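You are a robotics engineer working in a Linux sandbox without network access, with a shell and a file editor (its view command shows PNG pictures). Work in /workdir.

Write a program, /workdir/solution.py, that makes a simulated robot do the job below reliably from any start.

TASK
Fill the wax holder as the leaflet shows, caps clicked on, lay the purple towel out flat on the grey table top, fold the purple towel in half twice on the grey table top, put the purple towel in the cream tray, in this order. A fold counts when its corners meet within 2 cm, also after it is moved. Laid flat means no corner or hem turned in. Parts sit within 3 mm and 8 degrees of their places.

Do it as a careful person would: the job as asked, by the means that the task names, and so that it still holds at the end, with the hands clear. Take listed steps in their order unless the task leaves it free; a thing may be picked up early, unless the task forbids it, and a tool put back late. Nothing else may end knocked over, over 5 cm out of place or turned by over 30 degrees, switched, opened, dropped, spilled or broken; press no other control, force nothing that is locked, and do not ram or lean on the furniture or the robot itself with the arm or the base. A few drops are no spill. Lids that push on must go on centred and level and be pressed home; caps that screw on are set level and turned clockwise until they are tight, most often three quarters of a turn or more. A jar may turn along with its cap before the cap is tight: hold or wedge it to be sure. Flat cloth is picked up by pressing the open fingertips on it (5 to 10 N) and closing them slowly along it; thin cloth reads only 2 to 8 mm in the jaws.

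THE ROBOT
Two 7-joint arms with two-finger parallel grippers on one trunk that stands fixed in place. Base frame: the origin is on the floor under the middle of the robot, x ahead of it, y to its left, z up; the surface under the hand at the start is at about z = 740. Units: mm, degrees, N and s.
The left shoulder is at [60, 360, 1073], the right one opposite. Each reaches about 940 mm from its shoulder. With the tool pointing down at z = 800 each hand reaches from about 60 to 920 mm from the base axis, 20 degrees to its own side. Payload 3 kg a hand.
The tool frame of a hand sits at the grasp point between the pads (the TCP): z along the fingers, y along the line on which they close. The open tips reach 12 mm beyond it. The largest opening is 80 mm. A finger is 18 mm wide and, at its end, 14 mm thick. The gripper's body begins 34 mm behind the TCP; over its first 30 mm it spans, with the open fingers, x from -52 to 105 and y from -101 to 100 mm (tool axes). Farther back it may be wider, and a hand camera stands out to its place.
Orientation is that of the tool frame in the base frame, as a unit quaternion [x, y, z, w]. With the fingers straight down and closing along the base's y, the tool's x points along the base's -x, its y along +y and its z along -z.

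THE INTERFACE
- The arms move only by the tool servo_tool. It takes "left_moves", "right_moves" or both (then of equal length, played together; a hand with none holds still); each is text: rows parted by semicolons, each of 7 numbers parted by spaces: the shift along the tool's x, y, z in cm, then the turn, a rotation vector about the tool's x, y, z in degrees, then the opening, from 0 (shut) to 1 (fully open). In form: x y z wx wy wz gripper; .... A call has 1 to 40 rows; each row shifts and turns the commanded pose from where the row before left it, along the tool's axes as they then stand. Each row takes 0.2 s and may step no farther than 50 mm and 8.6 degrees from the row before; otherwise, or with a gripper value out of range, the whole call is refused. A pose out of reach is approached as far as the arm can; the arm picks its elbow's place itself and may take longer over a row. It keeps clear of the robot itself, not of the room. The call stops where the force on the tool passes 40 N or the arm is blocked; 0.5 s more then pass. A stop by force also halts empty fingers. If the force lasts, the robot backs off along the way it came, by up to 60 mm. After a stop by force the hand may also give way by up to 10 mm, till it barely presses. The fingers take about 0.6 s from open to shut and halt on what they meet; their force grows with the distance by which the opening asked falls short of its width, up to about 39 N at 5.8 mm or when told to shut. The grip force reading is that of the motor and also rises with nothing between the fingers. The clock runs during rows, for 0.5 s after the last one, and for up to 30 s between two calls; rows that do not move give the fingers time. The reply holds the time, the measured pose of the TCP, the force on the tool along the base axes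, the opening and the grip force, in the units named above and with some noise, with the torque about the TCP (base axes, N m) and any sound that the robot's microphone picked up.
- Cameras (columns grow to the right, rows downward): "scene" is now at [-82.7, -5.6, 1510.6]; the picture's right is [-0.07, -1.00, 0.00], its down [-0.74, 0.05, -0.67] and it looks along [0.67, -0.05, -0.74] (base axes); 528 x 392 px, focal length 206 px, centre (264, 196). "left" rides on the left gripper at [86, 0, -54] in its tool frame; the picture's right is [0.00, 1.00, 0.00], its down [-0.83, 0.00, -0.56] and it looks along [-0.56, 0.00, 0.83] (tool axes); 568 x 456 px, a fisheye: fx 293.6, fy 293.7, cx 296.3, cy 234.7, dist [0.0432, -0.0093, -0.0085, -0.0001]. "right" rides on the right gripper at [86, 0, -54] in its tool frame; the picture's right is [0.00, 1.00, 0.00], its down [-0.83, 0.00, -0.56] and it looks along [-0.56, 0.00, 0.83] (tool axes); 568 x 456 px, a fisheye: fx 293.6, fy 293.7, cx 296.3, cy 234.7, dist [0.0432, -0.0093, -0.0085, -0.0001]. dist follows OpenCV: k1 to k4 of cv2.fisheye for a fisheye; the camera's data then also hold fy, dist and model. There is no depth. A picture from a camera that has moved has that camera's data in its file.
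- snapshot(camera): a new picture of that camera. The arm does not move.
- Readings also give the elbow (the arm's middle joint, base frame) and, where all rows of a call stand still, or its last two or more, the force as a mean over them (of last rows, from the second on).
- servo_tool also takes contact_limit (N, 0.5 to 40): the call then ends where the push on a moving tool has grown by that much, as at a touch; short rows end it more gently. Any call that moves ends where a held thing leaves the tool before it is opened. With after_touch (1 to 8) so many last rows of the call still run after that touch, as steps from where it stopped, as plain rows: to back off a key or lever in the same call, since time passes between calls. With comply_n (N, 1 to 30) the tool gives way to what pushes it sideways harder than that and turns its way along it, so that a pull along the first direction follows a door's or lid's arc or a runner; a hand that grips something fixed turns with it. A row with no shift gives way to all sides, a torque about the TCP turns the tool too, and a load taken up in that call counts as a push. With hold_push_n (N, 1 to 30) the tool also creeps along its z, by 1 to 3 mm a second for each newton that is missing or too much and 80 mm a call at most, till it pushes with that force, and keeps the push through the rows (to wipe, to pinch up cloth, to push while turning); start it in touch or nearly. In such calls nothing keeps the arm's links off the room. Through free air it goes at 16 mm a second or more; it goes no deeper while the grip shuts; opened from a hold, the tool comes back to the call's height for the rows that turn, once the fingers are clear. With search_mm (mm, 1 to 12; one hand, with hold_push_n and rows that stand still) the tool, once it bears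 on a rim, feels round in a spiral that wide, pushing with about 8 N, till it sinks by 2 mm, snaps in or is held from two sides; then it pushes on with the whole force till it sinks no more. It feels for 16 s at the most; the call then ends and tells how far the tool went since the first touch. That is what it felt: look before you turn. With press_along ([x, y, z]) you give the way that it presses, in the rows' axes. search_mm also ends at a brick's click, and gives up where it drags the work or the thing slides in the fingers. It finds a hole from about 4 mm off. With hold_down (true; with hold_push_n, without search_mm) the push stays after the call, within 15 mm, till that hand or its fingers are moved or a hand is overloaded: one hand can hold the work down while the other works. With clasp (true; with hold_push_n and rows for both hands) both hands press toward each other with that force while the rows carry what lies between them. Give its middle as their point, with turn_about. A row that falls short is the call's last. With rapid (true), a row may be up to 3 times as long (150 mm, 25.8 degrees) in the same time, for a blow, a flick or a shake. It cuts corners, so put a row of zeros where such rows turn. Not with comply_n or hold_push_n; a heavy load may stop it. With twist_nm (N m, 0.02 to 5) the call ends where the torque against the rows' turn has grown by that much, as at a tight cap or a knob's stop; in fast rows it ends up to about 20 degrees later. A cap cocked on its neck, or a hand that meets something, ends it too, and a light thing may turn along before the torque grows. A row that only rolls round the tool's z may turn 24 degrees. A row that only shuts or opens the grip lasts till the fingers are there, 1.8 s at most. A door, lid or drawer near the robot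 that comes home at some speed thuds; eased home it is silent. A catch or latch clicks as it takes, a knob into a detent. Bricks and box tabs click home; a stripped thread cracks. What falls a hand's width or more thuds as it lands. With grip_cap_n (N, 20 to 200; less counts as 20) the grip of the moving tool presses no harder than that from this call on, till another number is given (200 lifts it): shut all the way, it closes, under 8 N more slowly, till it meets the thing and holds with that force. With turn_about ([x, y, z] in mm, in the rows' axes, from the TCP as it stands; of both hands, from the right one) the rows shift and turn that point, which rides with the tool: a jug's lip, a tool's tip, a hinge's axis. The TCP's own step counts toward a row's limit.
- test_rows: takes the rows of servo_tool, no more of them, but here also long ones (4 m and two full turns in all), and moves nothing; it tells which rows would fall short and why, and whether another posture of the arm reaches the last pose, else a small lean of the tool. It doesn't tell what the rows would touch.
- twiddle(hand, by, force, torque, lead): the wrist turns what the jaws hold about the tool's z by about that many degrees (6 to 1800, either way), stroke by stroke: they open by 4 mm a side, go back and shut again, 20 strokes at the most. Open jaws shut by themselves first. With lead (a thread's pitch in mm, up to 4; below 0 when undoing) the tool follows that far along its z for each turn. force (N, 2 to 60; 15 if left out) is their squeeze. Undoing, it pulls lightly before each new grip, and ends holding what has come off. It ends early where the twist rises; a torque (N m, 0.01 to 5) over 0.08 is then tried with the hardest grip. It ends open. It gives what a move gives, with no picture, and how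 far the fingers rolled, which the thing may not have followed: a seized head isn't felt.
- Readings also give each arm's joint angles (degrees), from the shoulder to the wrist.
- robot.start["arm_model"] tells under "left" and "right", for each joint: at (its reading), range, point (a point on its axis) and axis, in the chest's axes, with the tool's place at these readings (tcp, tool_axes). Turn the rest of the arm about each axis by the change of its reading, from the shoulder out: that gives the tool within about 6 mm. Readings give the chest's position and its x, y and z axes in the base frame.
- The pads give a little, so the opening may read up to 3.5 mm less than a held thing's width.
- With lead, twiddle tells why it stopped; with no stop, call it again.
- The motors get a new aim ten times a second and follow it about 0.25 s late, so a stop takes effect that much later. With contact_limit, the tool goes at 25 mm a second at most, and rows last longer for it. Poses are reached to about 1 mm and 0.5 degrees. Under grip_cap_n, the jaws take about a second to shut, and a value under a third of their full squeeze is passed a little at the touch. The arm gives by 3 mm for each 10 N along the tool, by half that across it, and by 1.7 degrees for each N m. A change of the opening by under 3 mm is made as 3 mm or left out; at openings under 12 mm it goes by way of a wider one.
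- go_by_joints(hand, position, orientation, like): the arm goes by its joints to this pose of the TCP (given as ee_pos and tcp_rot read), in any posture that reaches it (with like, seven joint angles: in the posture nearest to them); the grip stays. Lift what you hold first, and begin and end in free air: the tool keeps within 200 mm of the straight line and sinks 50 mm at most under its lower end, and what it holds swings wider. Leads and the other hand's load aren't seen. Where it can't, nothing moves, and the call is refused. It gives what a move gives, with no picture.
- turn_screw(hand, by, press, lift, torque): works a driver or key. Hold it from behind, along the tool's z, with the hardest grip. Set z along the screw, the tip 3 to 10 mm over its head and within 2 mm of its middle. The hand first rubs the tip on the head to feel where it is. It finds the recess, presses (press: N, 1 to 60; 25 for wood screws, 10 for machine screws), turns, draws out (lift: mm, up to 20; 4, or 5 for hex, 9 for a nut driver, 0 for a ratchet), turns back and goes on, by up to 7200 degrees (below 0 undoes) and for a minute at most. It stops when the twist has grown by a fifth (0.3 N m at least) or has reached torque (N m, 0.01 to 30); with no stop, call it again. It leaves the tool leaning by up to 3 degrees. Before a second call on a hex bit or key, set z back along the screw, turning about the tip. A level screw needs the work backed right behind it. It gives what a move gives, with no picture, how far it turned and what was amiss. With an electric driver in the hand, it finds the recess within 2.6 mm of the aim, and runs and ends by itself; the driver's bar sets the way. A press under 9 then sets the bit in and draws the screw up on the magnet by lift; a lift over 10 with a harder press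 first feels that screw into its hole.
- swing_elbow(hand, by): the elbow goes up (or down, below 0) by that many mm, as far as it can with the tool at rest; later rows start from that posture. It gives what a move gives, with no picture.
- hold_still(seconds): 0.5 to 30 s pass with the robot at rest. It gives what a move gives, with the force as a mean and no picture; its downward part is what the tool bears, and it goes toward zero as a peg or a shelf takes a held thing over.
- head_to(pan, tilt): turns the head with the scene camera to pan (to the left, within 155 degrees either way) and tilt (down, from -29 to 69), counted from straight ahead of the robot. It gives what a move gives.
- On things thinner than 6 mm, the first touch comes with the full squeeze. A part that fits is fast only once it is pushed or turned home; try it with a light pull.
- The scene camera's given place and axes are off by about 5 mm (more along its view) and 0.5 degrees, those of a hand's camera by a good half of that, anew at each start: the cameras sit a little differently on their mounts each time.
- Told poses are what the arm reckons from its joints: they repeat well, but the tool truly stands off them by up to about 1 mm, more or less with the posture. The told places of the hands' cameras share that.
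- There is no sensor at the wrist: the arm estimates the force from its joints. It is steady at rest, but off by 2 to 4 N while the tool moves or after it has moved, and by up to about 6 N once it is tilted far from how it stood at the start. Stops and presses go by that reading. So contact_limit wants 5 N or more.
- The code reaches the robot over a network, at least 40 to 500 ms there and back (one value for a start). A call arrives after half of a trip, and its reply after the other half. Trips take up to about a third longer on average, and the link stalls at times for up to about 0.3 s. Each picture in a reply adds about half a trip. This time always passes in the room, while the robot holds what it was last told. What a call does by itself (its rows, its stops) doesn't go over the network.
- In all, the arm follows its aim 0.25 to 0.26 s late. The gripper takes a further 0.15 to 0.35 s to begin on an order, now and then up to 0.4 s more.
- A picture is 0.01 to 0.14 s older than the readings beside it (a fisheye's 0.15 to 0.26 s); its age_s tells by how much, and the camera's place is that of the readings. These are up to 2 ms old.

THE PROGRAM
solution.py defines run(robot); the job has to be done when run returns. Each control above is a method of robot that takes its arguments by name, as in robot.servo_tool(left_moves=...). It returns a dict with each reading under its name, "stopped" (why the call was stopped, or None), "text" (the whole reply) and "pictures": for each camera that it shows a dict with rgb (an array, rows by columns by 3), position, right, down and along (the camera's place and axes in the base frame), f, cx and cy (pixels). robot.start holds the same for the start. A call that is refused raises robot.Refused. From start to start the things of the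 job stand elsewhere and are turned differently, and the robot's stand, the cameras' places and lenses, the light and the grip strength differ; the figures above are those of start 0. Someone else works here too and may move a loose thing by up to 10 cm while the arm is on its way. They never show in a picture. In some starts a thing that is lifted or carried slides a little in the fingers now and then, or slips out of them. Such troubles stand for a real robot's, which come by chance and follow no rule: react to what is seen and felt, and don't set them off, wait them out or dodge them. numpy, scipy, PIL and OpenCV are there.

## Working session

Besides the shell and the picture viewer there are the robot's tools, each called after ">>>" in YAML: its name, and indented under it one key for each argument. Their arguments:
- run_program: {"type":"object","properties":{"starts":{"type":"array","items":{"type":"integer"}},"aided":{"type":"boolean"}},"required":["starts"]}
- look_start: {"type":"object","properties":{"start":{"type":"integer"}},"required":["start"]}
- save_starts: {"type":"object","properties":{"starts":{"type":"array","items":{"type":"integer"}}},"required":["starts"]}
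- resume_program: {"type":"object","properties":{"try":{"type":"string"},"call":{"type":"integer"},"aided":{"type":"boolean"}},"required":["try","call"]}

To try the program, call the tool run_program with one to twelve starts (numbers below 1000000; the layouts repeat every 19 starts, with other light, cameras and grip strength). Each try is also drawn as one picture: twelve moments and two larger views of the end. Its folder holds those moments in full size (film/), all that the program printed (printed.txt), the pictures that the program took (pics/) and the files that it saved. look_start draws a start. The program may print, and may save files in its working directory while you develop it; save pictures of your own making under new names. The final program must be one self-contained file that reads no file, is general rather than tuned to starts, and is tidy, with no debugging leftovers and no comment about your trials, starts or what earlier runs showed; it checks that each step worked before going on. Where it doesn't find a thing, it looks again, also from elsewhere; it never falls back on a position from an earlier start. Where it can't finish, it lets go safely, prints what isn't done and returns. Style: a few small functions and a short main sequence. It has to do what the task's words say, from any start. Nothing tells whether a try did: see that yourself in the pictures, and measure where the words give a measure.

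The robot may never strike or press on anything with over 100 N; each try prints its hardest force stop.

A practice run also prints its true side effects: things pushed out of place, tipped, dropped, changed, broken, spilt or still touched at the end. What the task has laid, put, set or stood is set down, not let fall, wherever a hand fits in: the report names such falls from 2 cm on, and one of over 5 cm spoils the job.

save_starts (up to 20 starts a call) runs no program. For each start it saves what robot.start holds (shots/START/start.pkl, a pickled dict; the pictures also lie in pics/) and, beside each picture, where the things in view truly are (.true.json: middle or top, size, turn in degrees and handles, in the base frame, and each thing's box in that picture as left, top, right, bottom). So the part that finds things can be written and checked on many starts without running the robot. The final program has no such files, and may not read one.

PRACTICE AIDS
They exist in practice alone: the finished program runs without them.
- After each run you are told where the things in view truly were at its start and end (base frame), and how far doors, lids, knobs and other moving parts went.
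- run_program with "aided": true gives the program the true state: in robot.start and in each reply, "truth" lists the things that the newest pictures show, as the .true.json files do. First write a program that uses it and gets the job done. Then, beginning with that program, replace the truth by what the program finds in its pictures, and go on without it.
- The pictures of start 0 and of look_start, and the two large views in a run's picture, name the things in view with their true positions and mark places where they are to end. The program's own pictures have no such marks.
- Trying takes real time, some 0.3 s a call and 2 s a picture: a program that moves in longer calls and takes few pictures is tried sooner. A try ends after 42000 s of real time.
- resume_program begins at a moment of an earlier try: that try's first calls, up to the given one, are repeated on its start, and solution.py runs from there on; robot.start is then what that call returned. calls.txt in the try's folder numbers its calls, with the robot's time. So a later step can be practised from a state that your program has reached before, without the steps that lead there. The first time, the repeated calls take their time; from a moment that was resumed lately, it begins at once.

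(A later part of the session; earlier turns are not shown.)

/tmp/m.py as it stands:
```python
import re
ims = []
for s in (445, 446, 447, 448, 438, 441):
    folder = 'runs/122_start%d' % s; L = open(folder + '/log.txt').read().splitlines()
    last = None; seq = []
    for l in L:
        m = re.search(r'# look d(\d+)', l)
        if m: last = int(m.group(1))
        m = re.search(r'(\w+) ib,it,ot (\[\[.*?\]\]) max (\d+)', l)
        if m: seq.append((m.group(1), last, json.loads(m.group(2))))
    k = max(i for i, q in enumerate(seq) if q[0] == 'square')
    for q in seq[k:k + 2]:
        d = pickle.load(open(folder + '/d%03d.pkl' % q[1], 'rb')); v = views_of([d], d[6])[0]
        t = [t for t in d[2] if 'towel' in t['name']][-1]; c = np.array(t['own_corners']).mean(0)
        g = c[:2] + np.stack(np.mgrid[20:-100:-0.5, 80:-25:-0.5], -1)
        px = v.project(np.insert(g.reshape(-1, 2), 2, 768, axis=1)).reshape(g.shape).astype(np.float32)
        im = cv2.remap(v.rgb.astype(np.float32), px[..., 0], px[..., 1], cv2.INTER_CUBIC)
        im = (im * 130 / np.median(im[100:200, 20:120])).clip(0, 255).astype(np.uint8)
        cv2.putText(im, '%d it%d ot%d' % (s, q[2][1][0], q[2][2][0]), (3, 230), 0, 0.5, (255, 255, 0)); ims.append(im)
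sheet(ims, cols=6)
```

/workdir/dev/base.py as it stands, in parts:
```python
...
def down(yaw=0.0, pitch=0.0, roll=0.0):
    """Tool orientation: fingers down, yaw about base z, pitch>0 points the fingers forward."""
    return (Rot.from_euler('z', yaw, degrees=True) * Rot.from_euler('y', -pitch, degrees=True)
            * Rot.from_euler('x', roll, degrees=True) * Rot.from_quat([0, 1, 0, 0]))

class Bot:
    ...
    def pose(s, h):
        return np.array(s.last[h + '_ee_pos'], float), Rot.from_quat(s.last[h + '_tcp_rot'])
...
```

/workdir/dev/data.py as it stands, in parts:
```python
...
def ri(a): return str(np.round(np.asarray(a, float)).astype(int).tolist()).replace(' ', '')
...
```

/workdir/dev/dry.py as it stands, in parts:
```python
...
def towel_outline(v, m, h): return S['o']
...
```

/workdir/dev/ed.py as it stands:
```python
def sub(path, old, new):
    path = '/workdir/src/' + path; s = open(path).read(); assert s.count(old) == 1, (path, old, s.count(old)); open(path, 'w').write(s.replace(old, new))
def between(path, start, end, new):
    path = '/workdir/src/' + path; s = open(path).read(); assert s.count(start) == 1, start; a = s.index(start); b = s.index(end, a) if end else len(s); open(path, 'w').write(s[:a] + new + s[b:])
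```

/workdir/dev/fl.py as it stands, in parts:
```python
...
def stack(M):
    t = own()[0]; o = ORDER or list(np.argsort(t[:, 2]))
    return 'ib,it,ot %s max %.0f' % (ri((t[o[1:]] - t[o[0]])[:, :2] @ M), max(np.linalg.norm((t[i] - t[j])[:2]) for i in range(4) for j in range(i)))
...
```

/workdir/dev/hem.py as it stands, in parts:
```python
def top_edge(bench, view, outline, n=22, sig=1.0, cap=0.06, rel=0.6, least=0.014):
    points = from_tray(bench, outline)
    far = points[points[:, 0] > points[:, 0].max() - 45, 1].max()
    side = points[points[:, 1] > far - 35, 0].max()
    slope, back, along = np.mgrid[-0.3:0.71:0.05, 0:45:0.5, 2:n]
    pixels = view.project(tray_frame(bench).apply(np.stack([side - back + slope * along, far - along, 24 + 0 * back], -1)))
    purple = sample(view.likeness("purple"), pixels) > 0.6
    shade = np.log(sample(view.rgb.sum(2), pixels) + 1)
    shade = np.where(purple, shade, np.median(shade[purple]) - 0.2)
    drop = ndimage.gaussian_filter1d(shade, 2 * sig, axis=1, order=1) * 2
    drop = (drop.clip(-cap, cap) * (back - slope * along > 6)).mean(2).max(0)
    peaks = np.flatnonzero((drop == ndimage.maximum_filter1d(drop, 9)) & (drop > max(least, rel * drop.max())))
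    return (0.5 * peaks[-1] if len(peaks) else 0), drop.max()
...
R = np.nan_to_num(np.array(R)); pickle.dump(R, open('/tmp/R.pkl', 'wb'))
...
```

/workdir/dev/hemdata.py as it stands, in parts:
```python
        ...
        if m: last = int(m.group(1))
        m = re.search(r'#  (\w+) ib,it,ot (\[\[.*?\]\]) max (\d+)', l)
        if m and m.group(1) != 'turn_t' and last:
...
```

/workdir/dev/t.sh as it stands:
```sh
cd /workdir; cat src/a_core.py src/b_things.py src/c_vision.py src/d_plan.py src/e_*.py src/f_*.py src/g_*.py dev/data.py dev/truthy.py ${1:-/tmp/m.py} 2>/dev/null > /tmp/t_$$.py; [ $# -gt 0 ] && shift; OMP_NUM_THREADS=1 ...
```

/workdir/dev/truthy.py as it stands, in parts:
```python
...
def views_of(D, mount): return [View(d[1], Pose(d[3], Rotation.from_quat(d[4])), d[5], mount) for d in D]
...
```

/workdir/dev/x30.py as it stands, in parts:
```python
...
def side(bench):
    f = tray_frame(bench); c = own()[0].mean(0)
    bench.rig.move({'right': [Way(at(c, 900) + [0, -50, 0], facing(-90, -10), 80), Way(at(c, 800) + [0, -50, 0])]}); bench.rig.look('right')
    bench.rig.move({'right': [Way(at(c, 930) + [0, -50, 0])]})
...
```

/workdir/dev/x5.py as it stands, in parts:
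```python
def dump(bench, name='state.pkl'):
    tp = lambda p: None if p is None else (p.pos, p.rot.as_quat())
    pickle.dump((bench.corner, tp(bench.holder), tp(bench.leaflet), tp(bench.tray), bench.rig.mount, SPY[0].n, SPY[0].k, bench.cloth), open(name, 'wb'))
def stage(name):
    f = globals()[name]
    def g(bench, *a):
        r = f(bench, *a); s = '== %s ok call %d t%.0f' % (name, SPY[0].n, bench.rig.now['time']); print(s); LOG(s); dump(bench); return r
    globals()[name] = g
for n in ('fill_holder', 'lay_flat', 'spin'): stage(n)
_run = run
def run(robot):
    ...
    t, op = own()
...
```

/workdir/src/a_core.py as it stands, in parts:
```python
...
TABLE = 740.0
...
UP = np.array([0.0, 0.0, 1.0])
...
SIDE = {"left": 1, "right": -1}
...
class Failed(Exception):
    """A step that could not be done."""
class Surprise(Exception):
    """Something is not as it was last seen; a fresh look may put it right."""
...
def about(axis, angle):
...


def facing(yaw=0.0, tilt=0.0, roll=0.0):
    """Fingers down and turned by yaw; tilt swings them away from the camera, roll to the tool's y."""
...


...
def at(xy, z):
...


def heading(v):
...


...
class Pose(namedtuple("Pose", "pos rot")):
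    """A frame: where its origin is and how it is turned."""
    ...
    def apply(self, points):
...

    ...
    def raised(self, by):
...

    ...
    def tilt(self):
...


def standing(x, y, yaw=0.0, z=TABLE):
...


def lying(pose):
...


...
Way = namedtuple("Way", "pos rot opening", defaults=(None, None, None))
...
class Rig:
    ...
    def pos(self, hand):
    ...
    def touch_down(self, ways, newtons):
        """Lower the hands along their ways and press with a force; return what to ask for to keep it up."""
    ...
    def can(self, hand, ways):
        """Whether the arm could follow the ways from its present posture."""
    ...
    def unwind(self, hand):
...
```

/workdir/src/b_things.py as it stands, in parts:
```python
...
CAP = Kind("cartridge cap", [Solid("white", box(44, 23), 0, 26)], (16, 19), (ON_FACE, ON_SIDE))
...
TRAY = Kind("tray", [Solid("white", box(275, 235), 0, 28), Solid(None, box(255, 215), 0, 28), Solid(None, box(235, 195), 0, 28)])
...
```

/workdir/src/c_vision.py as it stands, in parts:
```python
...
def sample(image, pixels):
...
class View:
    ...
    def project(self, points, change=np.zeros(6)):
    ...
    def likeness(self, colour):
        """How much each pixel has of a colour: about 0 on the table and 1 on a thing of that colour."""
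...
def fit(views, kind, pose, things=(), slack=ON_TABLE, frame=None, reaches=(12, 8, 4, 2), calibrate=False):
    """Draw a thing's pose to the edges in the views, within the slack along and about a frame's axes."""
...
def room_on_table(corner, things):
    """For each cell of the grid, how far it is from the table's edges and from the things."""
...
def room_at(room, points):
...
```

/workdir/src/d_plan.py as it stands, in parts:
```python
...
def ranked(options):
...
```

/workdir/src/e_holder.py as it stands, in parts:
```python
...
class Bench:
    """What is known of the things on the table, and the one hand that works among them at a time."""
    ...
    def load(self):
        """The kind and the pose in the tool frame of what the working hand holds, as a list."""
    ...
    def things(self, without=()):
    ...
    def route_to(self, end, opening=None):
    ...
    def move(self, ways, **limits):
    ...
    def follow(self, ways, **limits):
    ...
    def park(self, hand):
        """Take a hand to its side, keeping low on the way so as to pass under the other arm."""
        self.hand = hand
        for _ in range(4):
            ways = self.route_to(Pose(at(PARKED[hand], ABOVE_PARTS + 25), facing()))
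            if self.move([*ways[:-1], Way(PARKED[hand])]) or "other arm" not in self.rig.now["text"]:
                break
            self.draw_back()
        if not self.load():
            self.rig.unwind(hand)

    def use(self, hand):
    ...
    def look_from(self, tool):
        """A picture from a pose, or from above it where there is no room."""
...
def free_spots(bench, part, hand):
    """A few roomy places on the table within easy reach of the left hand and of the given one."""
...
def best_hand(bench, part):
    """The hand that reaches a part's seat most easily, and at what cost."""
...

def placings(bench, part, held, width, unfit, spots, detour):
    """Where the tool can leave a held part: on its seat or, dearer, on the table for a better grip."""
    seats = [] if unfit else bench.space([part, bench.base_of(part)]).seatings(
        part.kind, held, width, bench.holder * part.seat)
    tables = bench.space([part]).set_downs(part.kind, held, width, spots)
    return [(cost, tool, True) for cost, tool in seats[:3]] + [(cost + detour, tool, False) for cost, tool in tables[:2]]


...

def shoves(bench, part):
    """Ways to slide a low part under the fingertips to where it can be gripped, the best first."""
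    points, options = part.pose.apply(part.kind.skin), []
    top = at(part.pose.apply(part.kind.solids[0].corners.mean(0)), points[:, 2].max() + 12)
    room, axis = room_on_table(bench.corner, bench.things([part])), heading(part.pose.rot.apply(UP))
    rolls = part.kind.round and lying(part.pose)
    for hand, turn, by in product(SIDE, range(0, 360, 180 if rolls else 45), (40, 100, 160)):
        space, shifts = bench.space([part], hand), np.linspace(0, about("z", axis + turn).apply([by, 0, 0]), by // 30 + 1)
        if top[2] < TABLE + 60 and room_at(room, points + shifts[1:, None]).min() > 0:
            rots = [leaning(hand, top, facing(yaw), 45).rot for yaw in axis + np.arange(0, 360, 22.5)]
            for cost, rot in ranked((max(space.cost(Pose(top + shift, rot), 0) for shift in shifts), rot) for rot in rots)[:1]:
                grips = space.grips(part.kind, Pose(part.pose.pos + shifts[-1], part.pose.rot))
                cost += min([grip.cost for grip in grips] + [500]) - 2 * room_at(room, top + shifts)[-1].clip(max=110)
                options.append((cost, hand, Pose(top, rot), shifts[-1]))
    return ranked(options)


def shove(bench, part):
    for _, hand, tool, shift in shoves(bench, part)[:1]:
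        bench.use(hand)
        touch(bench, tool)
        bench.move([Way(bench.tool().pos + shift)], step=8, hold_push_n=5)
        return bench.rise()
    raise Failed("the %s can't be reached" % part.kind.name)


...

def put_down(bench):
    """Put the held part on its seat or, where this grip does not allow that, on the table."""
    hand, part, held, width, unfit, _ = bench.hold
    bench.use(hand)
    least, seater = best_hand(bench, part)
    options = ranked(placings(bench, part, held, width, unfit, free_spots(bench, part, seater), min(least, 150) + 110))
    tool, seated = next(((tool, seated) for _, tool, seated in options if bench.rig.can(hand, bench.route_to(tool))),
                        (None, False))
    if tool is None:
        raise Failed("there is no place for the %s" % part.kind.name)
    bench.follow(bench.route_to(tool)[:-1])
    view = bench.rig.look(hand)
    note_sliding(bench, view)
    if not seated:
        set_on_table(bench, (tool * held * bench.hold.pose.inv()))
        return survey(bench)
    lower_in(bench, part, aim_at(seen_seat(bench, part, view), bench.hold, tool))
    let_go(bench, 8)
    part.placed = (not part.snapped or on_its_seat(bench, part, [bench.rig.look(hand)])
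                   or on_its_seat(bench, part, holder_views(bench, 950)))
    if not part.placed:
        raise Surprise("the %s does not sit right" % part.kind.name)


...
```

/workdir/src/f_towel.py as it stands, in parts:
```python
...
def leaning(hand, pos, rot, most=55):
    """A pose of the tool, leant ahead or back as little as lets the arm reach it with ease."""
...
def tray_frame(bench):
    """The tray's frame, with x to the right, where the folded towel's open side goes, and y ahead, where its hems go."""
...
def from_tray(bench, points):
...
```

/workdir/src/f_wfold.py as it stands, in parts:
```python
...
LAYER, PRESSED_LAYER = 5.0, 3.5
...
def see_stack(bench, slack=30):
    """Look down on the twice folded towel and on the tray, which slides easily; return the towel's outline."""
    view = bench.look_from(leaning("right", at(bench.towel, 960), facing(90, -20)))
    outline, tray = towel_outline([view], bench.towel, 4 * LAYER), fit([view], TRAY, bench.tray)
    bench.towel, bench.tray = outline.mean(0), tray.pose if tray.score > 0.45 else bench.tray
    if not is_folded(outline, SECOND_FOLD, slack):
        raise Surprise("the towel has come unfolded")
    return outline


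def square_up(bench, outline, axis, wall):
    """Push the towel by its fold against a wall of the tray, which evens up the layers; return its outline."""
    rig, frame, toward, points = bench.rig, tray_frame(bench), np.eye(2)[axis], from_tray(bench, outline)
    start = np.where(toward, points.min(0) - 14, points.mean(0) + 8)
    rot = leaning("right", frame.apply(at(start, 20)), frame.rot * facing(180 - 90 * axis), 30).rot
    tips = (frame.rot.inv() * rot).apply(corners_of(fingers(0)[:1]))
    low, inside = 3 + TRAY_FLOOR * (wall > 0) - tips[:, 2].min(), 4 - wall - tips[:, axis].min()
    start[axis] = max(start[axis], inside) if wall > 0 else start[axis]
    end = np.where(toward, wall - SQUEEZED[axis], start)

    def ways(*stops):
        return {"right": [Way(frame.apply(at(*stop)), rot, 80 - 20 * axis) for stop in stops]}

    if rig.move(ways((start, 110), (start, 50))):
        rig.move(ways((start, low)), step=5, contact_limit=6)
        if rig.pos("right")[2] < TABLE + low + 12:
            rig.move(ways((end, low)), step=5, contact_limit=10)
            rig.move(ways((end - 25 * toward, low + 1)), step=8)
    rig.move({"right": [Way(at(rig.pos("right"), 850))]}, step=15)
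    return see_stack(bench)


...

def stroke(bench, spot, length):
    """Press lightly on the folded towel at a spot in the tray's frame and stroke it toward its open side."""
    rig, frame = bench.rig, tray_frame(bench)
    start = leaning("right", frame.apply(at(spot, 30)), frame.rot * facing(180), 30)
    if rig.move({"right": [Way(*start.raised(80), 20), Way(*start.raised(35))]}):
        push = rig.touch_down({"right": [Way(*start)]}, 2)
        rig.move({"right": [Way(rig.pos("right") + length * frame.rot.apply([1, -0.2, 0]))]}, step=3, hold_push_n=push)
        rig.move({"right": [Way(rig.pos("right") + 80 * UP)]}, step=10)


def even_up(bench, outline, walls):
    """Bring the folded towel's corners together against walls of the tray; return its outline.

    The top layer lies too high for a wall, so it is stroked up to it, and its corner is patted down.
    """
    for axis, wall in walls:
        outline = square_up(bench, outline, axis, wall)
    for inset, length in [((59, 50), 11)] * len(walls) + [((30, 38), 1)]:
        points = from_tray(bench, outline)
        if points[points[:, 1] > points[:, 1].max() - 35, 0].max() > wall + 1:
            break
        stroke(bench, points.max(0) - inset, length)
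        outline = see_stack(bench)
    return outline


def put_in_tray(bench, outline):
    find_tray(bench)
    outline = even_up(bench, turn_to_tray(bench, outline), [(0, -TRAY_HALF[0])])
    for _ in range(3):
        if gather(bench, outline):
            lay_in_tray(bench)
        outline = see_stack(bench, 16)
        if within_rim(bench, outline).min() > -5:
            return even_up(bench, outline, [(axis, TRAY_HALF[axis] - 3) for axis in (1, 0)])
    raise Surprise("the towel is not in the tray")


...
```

View /workdir/dev/a.png

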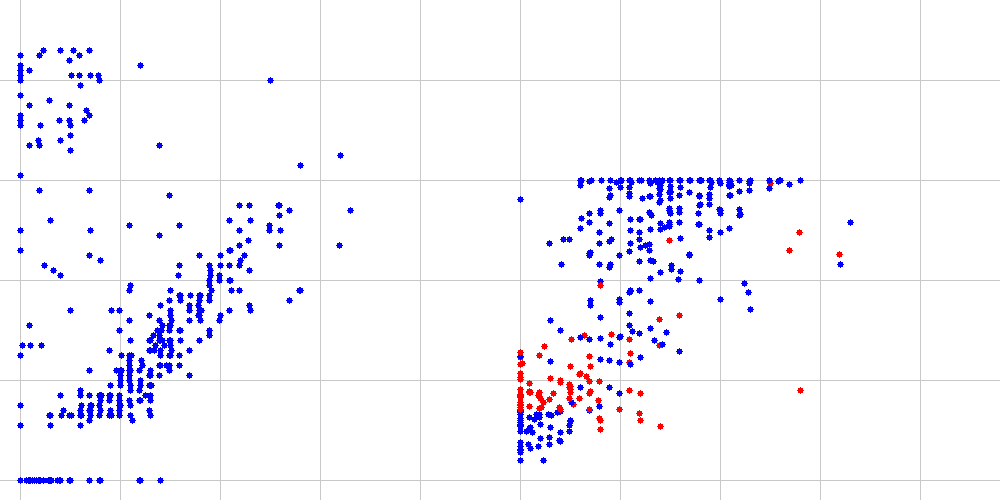

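```bash
cd /workdir && sed -i 's/least=0.014/least=0.027/' dev/hem.py && sh dev/t.sh dev/hem.py 2>&1 | tail -3; cat > /tmp/s.py <<'E'
import pickle, numpy as np
H = pickle.load(open('dev/hem.pkl', 'rb')); R = pickle.load(open('/tmp/R.pkl', 'rb')); S = {}
for h, r in zip(H, R): S.setdefault(h['folder'], []).append((h, r))
for f, seq in S.items():
    k = max(i for i, (h, r) in enumerate(seq) if h['name'] == 'square')
    if seq[k][0]['C'][0, 0] > 0 and f[5:8] in ('116', '120', '122', '115'): print(f[5:8], f[-3:], ' '.join('%d(%d/%d)' % (h['gap'], r[1], r[0]) for h, r in seq[k:]), end=' | ')
e = R[:, 1] - R[:, 0]; print(); print('miss', ((R[:, 0] > 15) & (R[:, 1] < 12)).sum(), 'false', ((R[:, 0] < 8) & (R[:, 1] > 12)).sum(), len(R))
E
python3 /tmp/s.py
```

```text
115 392 10(0/1) 10(0/0) | 115 393 42(17/15) | 115 402 13(0/4) 12(0/0) | 115 403 10(0/0) 8(0/0) | 115 404 14(7/6) 14(0/0) | 115 405 9(8/8) 11(8/7) | 115 406 12(7/6) 9(0/0) | 115 407 18(10/10) 8(0/1) | 115 409 15(14/14) 7(7/7) | 115 410 16(6/2) 15(0/0) | 115 413 11(0/1) 22(0/0) | 116 414 16(0/0) 15(0/0) | 116 415 17(11/10) 13(0/8) | 116 416 12(6/7) 11(6/7) | 116 417 14(0/4) 20(0/0) | 116 418 15(14/13) 10(8/8) | 116 419 20(19/18) 16(7/7) | 116 420 16(12/10) 18(12/11) | 116 421 13(9/12) 15(11/14) | 116 422 11(0/1) 9(0/0) | 116 423 16(0/0) 17(0/0) | 116 424 13(0/6) 11(0/5) | 116 425 12(7/9) 11(0/0) | 120 420 21(0/5) 20(0/0) 22(0/0) | 120 426 10(7/9) 8(8/8) 7(0/5) | 120 427 15(14/13) 11(0/7) 11(7/7) | 120 428 15(14/14) 9(8/8) 7(7/6) | 120 429 25(6/6) 17(0/0) 16(0/0) | 120 430 18(17/17) 17(12/10) 16(11/10) | 120 431 51(14/14) 33(0/4) 34(0/2) | 120 432 15(11/14) 14(10/13) 11(8/9) | 120 433 14(0/0) 11(0/0) 13(0/0) | 120 434 13(0/1) 15(0/0) | 120 435 16(9/11) 12(9/11) 11(8/8) | 120 436 21(0/1) 16(0/2) 16(0/0) | 122 437 15(0/11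) 16(7/11) 14(11/11) 12(0/7) | 122 438 12(10/12) 6(0/6) 5(0/4) 5(0/3) | 122 440 16(0/9) 17(7/9) 17(8/9) 17(0/6) | 122 441 10(0/2) 12(0/1) 12(0/3) 12(0/1) | 122 442 14(0/1) 15(0/0) | 122 445 24(17/23) 14(13/13) 13(9/12) 10(0/8) | 122 446 14(9/9) 25(6/6) 26(7/4) 25(0/1) | 122 447 29(19/27) 23(20/19) 22(17/18) 18(12/12) | 122 448 13(0/2) 14(0/0) 17(0/0) | 
miss 3 false 1 384
```

```bash
cd /workdir && for s in 120_start420 120_start429 120_start436 115_start393 116_start414 116_start423 122_start440; do echo $s; grep "ib,it,ot" runs/$s/log.txt | tail -7 | sed 's/.*| ib/F2 ib/; s/ib,it,ot//; s/   #  //' | cut -c1-100; done
```

```text
120_start420
square  [[-10,14],[0,-8],[0,6]] max 24 z3,6,16 [-267,-114][-118,107]
still_  [[-4,14],[0,-8],[8,3]] max 22 z1,7,34 [-267,-113][-114,109]
still_  [[-15,22],[5,0],[-1,10]] max 30 z3,5,11 [-48,-111][109,108]
square  [[-14,6],[5,1],[-1,6]] max 20 z0,6,7 [-54,-61][109,138]
square  [[-15,4],[5,-2],[0,4]] max 21 z4,7,8 [-37,-69][113,142]
still_  [[-14,7],[1,1],[6,8]] max 20 z12,7,32 [-34,-78][124,142]
put_to  [[-13,7],[3,1],[9,8]] max 22 z13,4,25 [-34,-77][122,140]
120_start429
square  [[10,-8],[10,-5],[5,-6]] max 13 z0,6,30 [-267,-115][-120,101]
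still_  [[4,-7],[4,-4],[4,-6]] max 8 z0,7,38 [-267,-115][-118,102]
still_  [[18,-10],[26,-13],[18,-15]] max 29 z0,1,20 [-58,-105][108,109]
square  [[19,0],[27,-3],[17,-4]] max 27 z0,1,21 [-55,-70][109,136]
square  [[18,-1],[24,-5],[18,-6]] max 25 z0,1,23 [-38,-77][114,138]
still_  [[5,-2],[9,-5],[14,-9]] max 17 z0,4,35 [-34,-80][119,137]
put_to  [[6,-2],[9,-5],[13,-9]] max 16 z0,4,34 [-34,-79][117,138]
120_start436
square  [[4,-7],[14,-11],[0,-5]] max 18 z6,13,29 [-271,-112][-119,101]
still_  [[4,-7],[5,-11],[-7,-6]] max 13 z4,10,41 [-263,-113][-119,104]
still_  [[9,-9],[25,-21],[11,-11]] max 33 z6,0,22 [-63,-111][109,122]
square  [[9,-6],[27,-17],[10,-7]] max 32 z6,3,22 [-62,-75][109,145]
square  [[11,-3],[17,-12],[15,-4]] max 21 z9,0,30 [-31,-80][113,141]
still_  [[10,-5],[11,-12],[9,-8]] max 16 z8,0,45 [-27,-82][120,141]
put_to  [[10,-5],[11,-12],[11,-7]] max 16 z5,0,34 [-28,-83][120,140]
115_start393
F2  [[5,-8],[20,-15],[7,-2]] max 26
turn_t  [[6,-9],[20,-15],[4,-3]] max 25 z7,11,26 [-347,-111][-177,104]
square  [[5,-9],[10,-16],[1,-2]] max 19 z7,11,31 [-268,-114][-120,101]
still_  [[-4,34],[9,37],[-8,45]] max 46 z3,21,25 [-57,-116][101,102]
square  [[-3,41],[9,43],[-7,46]] max 47 z6,24,24 [-55,-66][103,139]
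square  [[4,35],[12,38],[-3,42]] max 42 z1,16,15 [-37,-71][116,138]
still_  [[12,34],[26,29],[5,46]] max 46 z29,35,39 [-30,-80][139,140]
116_start414
turn_t  [[-16,10],[12,-6],[6,3]] max 32 z0,7,15 [-341,-106][-177,103]
square  [[-11,11],[0,-7],[0,3]] max 21 z2,8,15 [-269,-119][-117,102]
still_  [[-6,9],[0,-8],[9,0]] max 18 z3,9,34 [-269,-120][-112,105]
still_  [[-16,7],[4,-4],[-4,13]] max 23 z0,5,12 [-54,-108][107,114]
square  [[-16,6],[7,-2],[-2,9]] max 24 z0,8,8 [-57,-65][102,141]
square  [[-8,6],[4,-5],[3,7]] max 16 z1,1,13 [-32,-75][119,138]
still_  [[-5,7],[4,-5],[4,7]] max 15 z2,0,22 [-28,-78][131,139]
116_start423
turn_t  [[16,1],[23,-4],[17,-9]] max 23 z7,15,25 [-342,-103][-182,104]
square  [[10,0],[10,-12],[11,-10]] max 16 z3,24,39 [-269,-114][-114,104]
still_  [[6,2],[6,-21],[6,-12]] max 23 z1,28,49 [-269,-114][-117,105]
still_  [[18,-3],[23,-7],[18,-10]] max 24 z0,13,19 [-49,-106][108,108]
square  [[18,-1],[22,-4],[17,-5]] max 22 z1,14,19 [-47,-72][111,138]
square  [[14,-1],[14,-4],[15,-6]] max 16 z2,13,28 [-36,-78][113,138]
still_  [[8,0],[8,-3],[15,-9]] max 17 z0,9,36 [-33,-80][126,138]
122_start440
even_u  [[5,-5],[5,-6],[-4,-3]] max 9 z[0,2,8,39] [-270,-117][-118,106]
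put_in  [[-2,16],[10,15],[-8,14]] max 18 z[0,1,2,25] [-63,-104][100,105]
square  [[-1,17],[11,16],[-8,16]] max 19 z[0,1,2,25] [-59,-70][103,141]
square  [[-1,16],[5,15],[-5,14]] max 16 z[0,0,0,31] [-34,-75][113,140]
even_u  [[0,16],[6,16],[-4,12]] max 17 z[0,2,0,39] [-35,-75][113,140]
even_u  [[1,16],[6,16],[-4,11]] max 17 z[0,3,0,42] [-35,-75][113,139]
even_u  [[1,16],[6,16],[-1,13]] max 17 z[0,3,0,32] [-37,-74][113,139]
```

```bash
cd /workdir && PYTHONPATH=dev python3 - <<'E'
from ed import *
between('e_holder.py', 'def shoves(', 'def shove(', '''def shoves(bench, part, hand):
    """Ways for a hand to slide a low part under its fingertips to where it can be gripped, with their costs."""
    points, space = part.pose.apply(part.kind.skin), bench.space([part], hand)
    top = at(part.pose.apply(part.kind.solids[0].corners.mean(0)), points[:, 2].max() + 12)
    room, axis = room_on_table(bench.corner, bench.things([part])), heading(part.pose.rot.apply(UP))
    tools = [Pose(top, facing(*angles)) for angles in product(axis + np.arange(0, 360, 30), range(-45, 46, 15), (-20, 0, 20))]
    rots = [rot for _, rot in ranked((space.cost(tool, 0) - tool.tilt(), tool.rot) for tool in tools)[:24]]
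    for turn, by in product(range(0, 360, 180 if part.kind.round and lying(part.pose) else 45), (40, 100, 160)):
        shifts = np.linspace(0, about("z", axis + turn).apply([by, 0, 0]), by // 30 + 1)
        if top[2] < TABLE + 60 and room_at(room, points + shifts[1:, None]).min() > 0:
            for cost, rot in ranked((max(space.cost(Pose(top + shift, rot), 0) for shift in shifts), rot) for rot in rots)[:1]:
                grips = space.grips(part.kind, Pose(part.pose.pos + shifts[-1], part.pose.rot))
                cost += min([grip.cost for grip in grips] + [500]) - 2 * room_at(room, top + shifts)[-1].clip(max=110)
                yield cost, hand, Pose(top, rot), shifts[-1]


''')
sub('e_holder.py', "in shoves(bench, part)[:1]:", "in ranked(way for hand in SIDE for way in shoves(bench, part, hand))[:1]:")
sub('e_holder.py', '''def placings(bench, part, held, width, unfit, spots, detour):''', '''def placings(bench, part, held, width, unfit, spots, detour, count=2):''')
sub('e_holder.py', "for cost, tool in tables[:2]]", "for cost, tool in tables[:count]]")
sub('e_holder.py', '''        if not self.load():
            self.rig.unwind(hand)
''', '''        self.rig.unwind(hand)
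''')
between('e_holder.py', 'def put_down(', '    bench.follow(bench.route_to(tool)[:-1])', '''def choose_placing(bench):
    """The best placing of the held part that the arm reaches, if need be from a fresh posture."""
    hand, part, held, width, unfit, _ = bench.hold
    least, seater = best_hand(bench, part)
    options = ranked(placings(bench, part, held, width, unfit, free_spots(bench, part, seater), min(least, 150) + 110, 12))
    for get_ready in (bench.use, bench.park):
        get_ready(hand)
        for _, tool, seated in options:
            if bench.rig.can(hand, bench.route_to(tool)):
                return tool, seated
    raise Failed("there is no place for the %s" % part.kind.name)


def put_down(bench):
    """Put the held part on its seat or, where this grip does not allow that, on the table."""
    hand, part, held = bench.hold[:3]
    tool, seated = choose_placing(bench)
''')
sub('f_wfold.py', '''    view = bench.look_from(leaning("right", at(bench.towel, 960), facing(90, -20)))
    outline, tray = towel_outline([view], bench.towel, 4 * LAYER), fit([view], TRAY, bench.tray)
''', '''    bench.views = [bench.look_from(leaning("right", at(bench.towel, 960), facing(90, -20)))]
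    outline, tray = towel_outline(bench.views, bench.towel, 4 * LAYER), fit(bench.views, TRAY, bench.tray)
''')
sub('f_wfold.py', '''def square_up(''', '''def stack_corner(bench, outline):
    """Where the four corners of the twice folded towel lie, in the tray's frame."""
    x, y = from_tray(bench, outline).T
    far = y[x > x.max() - 45].max()
    return np.array([x[y > far - 35].max(), far])


def shortfall(bench, outline):
    """How far the top corner lies short of those below it; the top layer's edge shows as a drop in brightness."""
    (view,), (x, y) = bench.views, stack_corner(bench, outline)
    slope, back, along = np.mgrid[-0.3:0.71:0.05, 0:45:0.5, 2:22]
    pixels = view.project(tray_frame(bench).apply(np.stack([x - back + slope * along, y - along, np.full(back.shape, 24)], -1)))
    cloth, shade = sample(view.likeness("purple"), pixels) > 0.6, np.log(sample(view.rgb.sum(2), pixels) + 1)
    drop = ndimage.gaussian_filter1d(np.where(cloth, shade, np.median(shade[cloth]) - 0.2), 2, axis=1, order=1)
    drop = (drop.clip(-0.03, 0.03) * (back - slope * along > 6)).mean(2).max(0)
    edges = (drop == ndimage.maximum_filter1d(drop, 9)) & (drop > max(0.0135, 0.6 * drop.max()))
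    return back[0, edges, 0].max(initial=0)


def square_up(''')
between('f_wfold.py', 'def stroke(', 'def put_in_tray(', '''def stroke(bench, spot, length):
    """Press lightly on the folded towel at a spot in the tray's frame and stroke it toward its open side."""
    rig, frame = bench.rig, tray_frame(bench)
    start = leaning("right", frame.apply(at(spot, 30)), frame.rot * facing(180), 30)
    if rig.move({"right": [Way(*start.raised(80), 20), Way(*start.raised(35))]}):
        push = rig.touch_down({"right": [Way(*start)]}, 2)
        rig.move({"right": [Way(rig.pos("right") + length * frame.rot.apply([1, -0.2, 0]))]}, step=3, hold_push_n=push)
        rig.move({"right": [Way(rig.pos("right") + 80 * UP)]}, step=10)
    return see_stack(bench)


def even_up(bench, outline, walls):
    """Bring the folded towel's corners together against walls of the tray; return its outline.

    The top layer lies too high for a wall, so it is stroked up to it, and its corner is patted down.
    """
    for axis, wall in walls:
        outline = square_up(bench, outline, axis, wall)
    for count in range(3 * len(walls) - 1):
        if stack_corner(bench, outline)[0] > wall + 1 or count and shortfall(bench, outline) < 11:
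            break
        outline = stroke(bench, stack_corner(bench, outline) - (59, 50), 11)
    if stack_corner(bench, outline)[0] < wall + 1:
        outline = stroke(bench, stack_corner(bench, outline) - (30, 38), 1)
    if shortfall(bench, outline) > 20:
        raise Surprise("the folded towel's corners don't meet")
    return outline


''')
E
cat dev/ed.py; grep -n "def shove\b\|def shove(\|def put_down\|def put_in_tray\|bench.follow(bench.route_to(tool)\[:-1\])" src/*.py
cat > /tmp/m.py <<'E'
import time
b = Bench(None); b.corner = np.array([195., 600.]); b.holder = standing(315.5, 311.1, -102); b.leaflet = standing(791.6, 75.8, -3); b.tray = standing(365, -385, 0)
for p in b.parts[:5]: p.placed = p.snapped = True
def lie(x, y, yaw, k=1): return standing(x, y, yaw, 0) * CAP.rests[k]
b.parts[5].pose = lie(411.5, 338.7, 159); b.parts[6].pose = lie(675, 121, 93)
for part in b.parts[5:]:
    t0 = time.time(); print([(round(c), h, ri(t.pos), round(t.tilt()), ri(s)) for c, h, t, s in ranked(w for h in SIDE for w in shoves(b, part, h))][:4], time.time() - t0)
H = pickle.load(open('dev/hem.pkl', 'rb')); R = pickle.load(open('/tmp/R.pkl', 'rb')); D = []; E = []
for h, r in zip(H, R):
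    d = pickle.load(open(h['folder'] + '/d%03d.pkl' % h['k'], 'rb')); b.views = views_of([d], d[6]); b.tray = Pose(h['tray'][0], Rotation.from_quat(h['tray'][1]))
    s = shortfall(b, h['outline']); D.append(s - r[1]); E.append(stack_corner(b, h['outline']) - from_tray(b, h['outline']).max(0))
    if s > 20 and h['gap'] < 20: print('false', h['folder'], h['name'], s, r[0], h['gap'])
print(np.abs(D).max(), np.percentile(E, [5, 50], axis=0))
E
sh dev/t.sh
```

```text
def sub(path, old, new):
    path = '/workdir/src/' + path; s = open(path).read(); assert s.count(old) == 1, (path, old, s.count(old)); open(path, 'w').write(s.replace(old, new))
def between(path, start, end, new):
    path = '/workdir/src/' + path; s = open(path).read(); assert s.count(start) == 1, start; a = s.index(start); b = s.index(end, a) if end else len(s); open(path, 'w').write(s[:a] + new + s[b:])
src/e_holder.py:298:def shove(bench, part):
src/e_holder.py:454:def put_down(bench):
src/e_holder.py:458:    bench.follow(bench.route_to(tool)[:-1])
src/f_wfold.py:273:def put_in_tray(bench, outline):
[(-134, 'left', '[412,339,775]', 132, '[65,-146,0]'), (-134, 'left', '[412,339,775]', 132, '[149,-57,0]'), (-133, 'left', '[412,339,775]', 132, '[57,149,0]'), (-133, 'left', '[412,339,775]', 132, '[146,65,0]')] 1.5499892234802246
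[(-145, 'left', '[675,121,775]', 155, '[-119,107,0]'), (-145, 'left', '[675,121,775]', 155, '[-160,-8,0]'), (-145, 'left', '[675,121,775]', 155, '[-107,-119,0]'), (-145, 'left', '[675,121,775]', 155, '[-100,-5,0]')] 1.8849842548370361
false runs/114_start388 square 25.5 10.999818455465004 11
false runs/114_start393 square 20.5 15.87991286253748 19
false runs/115_start403 square 21.5 15.999834519528463 16
false runs/115_start407 square 20.5 19.051864088606237 19
false runs/115_start413 square 21.0 19.070353033449067 19
false runs/116_start415 square 25.5 15.998801669107422 18
false runs/120_start432 square 28.5 14.99520710827585 15
false runs/120_start432 still_ 22.0 8.002150080672578 8
false runs/122_start440 square 21.5 18.99999973627763 19
0.0 [[-5.07152451 -9.97142928]
 [-0.18913929 -4.31715892]]
```

```bash
cd /workdir && PYTHONPATH=dev python3 - <<'E'
from ed import *
sub('f_wfold.py', '(59, 50), 11', '(59, 46), 11'); sub('f_wfold.py', '(30, 38), 1', '(30, 34), 1'); sub('f_wfold.py', 'shortfall(bench, outline) > 20', 'shortfall(bench, outline) > 21')
between('e_holder.py', '    rots = [rot for _, rot in ranked((space.cost(tool, 0)', 'def shove(', '''    tools = [tool for _, tool in ranked((space.cost(tool, 0) - tool.tilt(), tool) for tool in tools)[:24]]
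    for turn, by in product(range(0, 360, 180 if part.kind.round and lying(part.pose) else 45), (40, 100, 160)):
        shifts = np.linspace(0, about("z", axis + turn).apply([by, 0, 0]), by // 30 + 1)
        if top[2] < TABLE + 60 and room_at(room, points + shifts[1:, None]).min() > 0:
            costs = [max(space.cost(Pose(top + shift, tool.rot), 0) for shift in shifts) - tool.tilt() for tool in tools]
            for cost, tool in ranked(zip(costs, tools))[:1]:
                grips = space.grips(part.kind, Pose(part.pose.pos + shifts[-1], part.pose.rot))
                cost += min([grip.cost for grip in grips] + [500]) - 2 * room_at(room, top + shifts)[-1].clip(max=110)
                yield cost, hand, tool, shifts[-1]


''')
E
sed -i '/^H = /,$d' /tmp/m.py; sh dev/t.sh; sh dev/t.sh dev/dry.py 2>&1 | tail -5; sh dev/b.sh dev/tw.py dev/fl.py dev/x5.py; grep -n "shoves\|placings\|stroke" dev/hook.py dev/run1.py dev/tw.py | cut -c1-160
```

```text
[(-289, 'left', '[412,339,775]', 165, '[149,-57,0]'), (-288, 'left', '[412,339,775]', 165, '[57,149,0]'), (-288, 'left', '[412,339,775]', 165, '[146,65,0]'), (-288, 'left', '[412,339,775]', 165, '[91,41,0]')] 1.6080710887908936
[(-317, 'left', '[675,121,775]', 180, '[-119,107,0]'), (-316, 'left', '[675,121,775]', 180, '[-160,-8,0]'), (-316, 'left', '[675,121,775]', 180, '[-107,-119,0]'), (-316, 'left', '[675,121,775]', 180, '[-100,-5,0]')] 1.976193904876709
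                                                               ~~~~~~~~~^^^^^^^^^^^^^^^^
  File "/tmp/t_19502.py", line 1894, in shortfall
    pixels = view.project(tray_frame(bench).apply(np.stack([x - back + slope * along, y - along, np.full(back.shape, 24)], -1)))
             ^^^^^^^^^^^^
AttributeError: 'NoneType' object has no attribute 'project'
```

```bash
cd /workdir && sed -i '1i shortfall = lambda bench, outline: 12' dev/dry.py && sh dev/t.sh dev/dry.py 2>&1 | tail -5
```

```text
dry ok 160
dry ok 160
```

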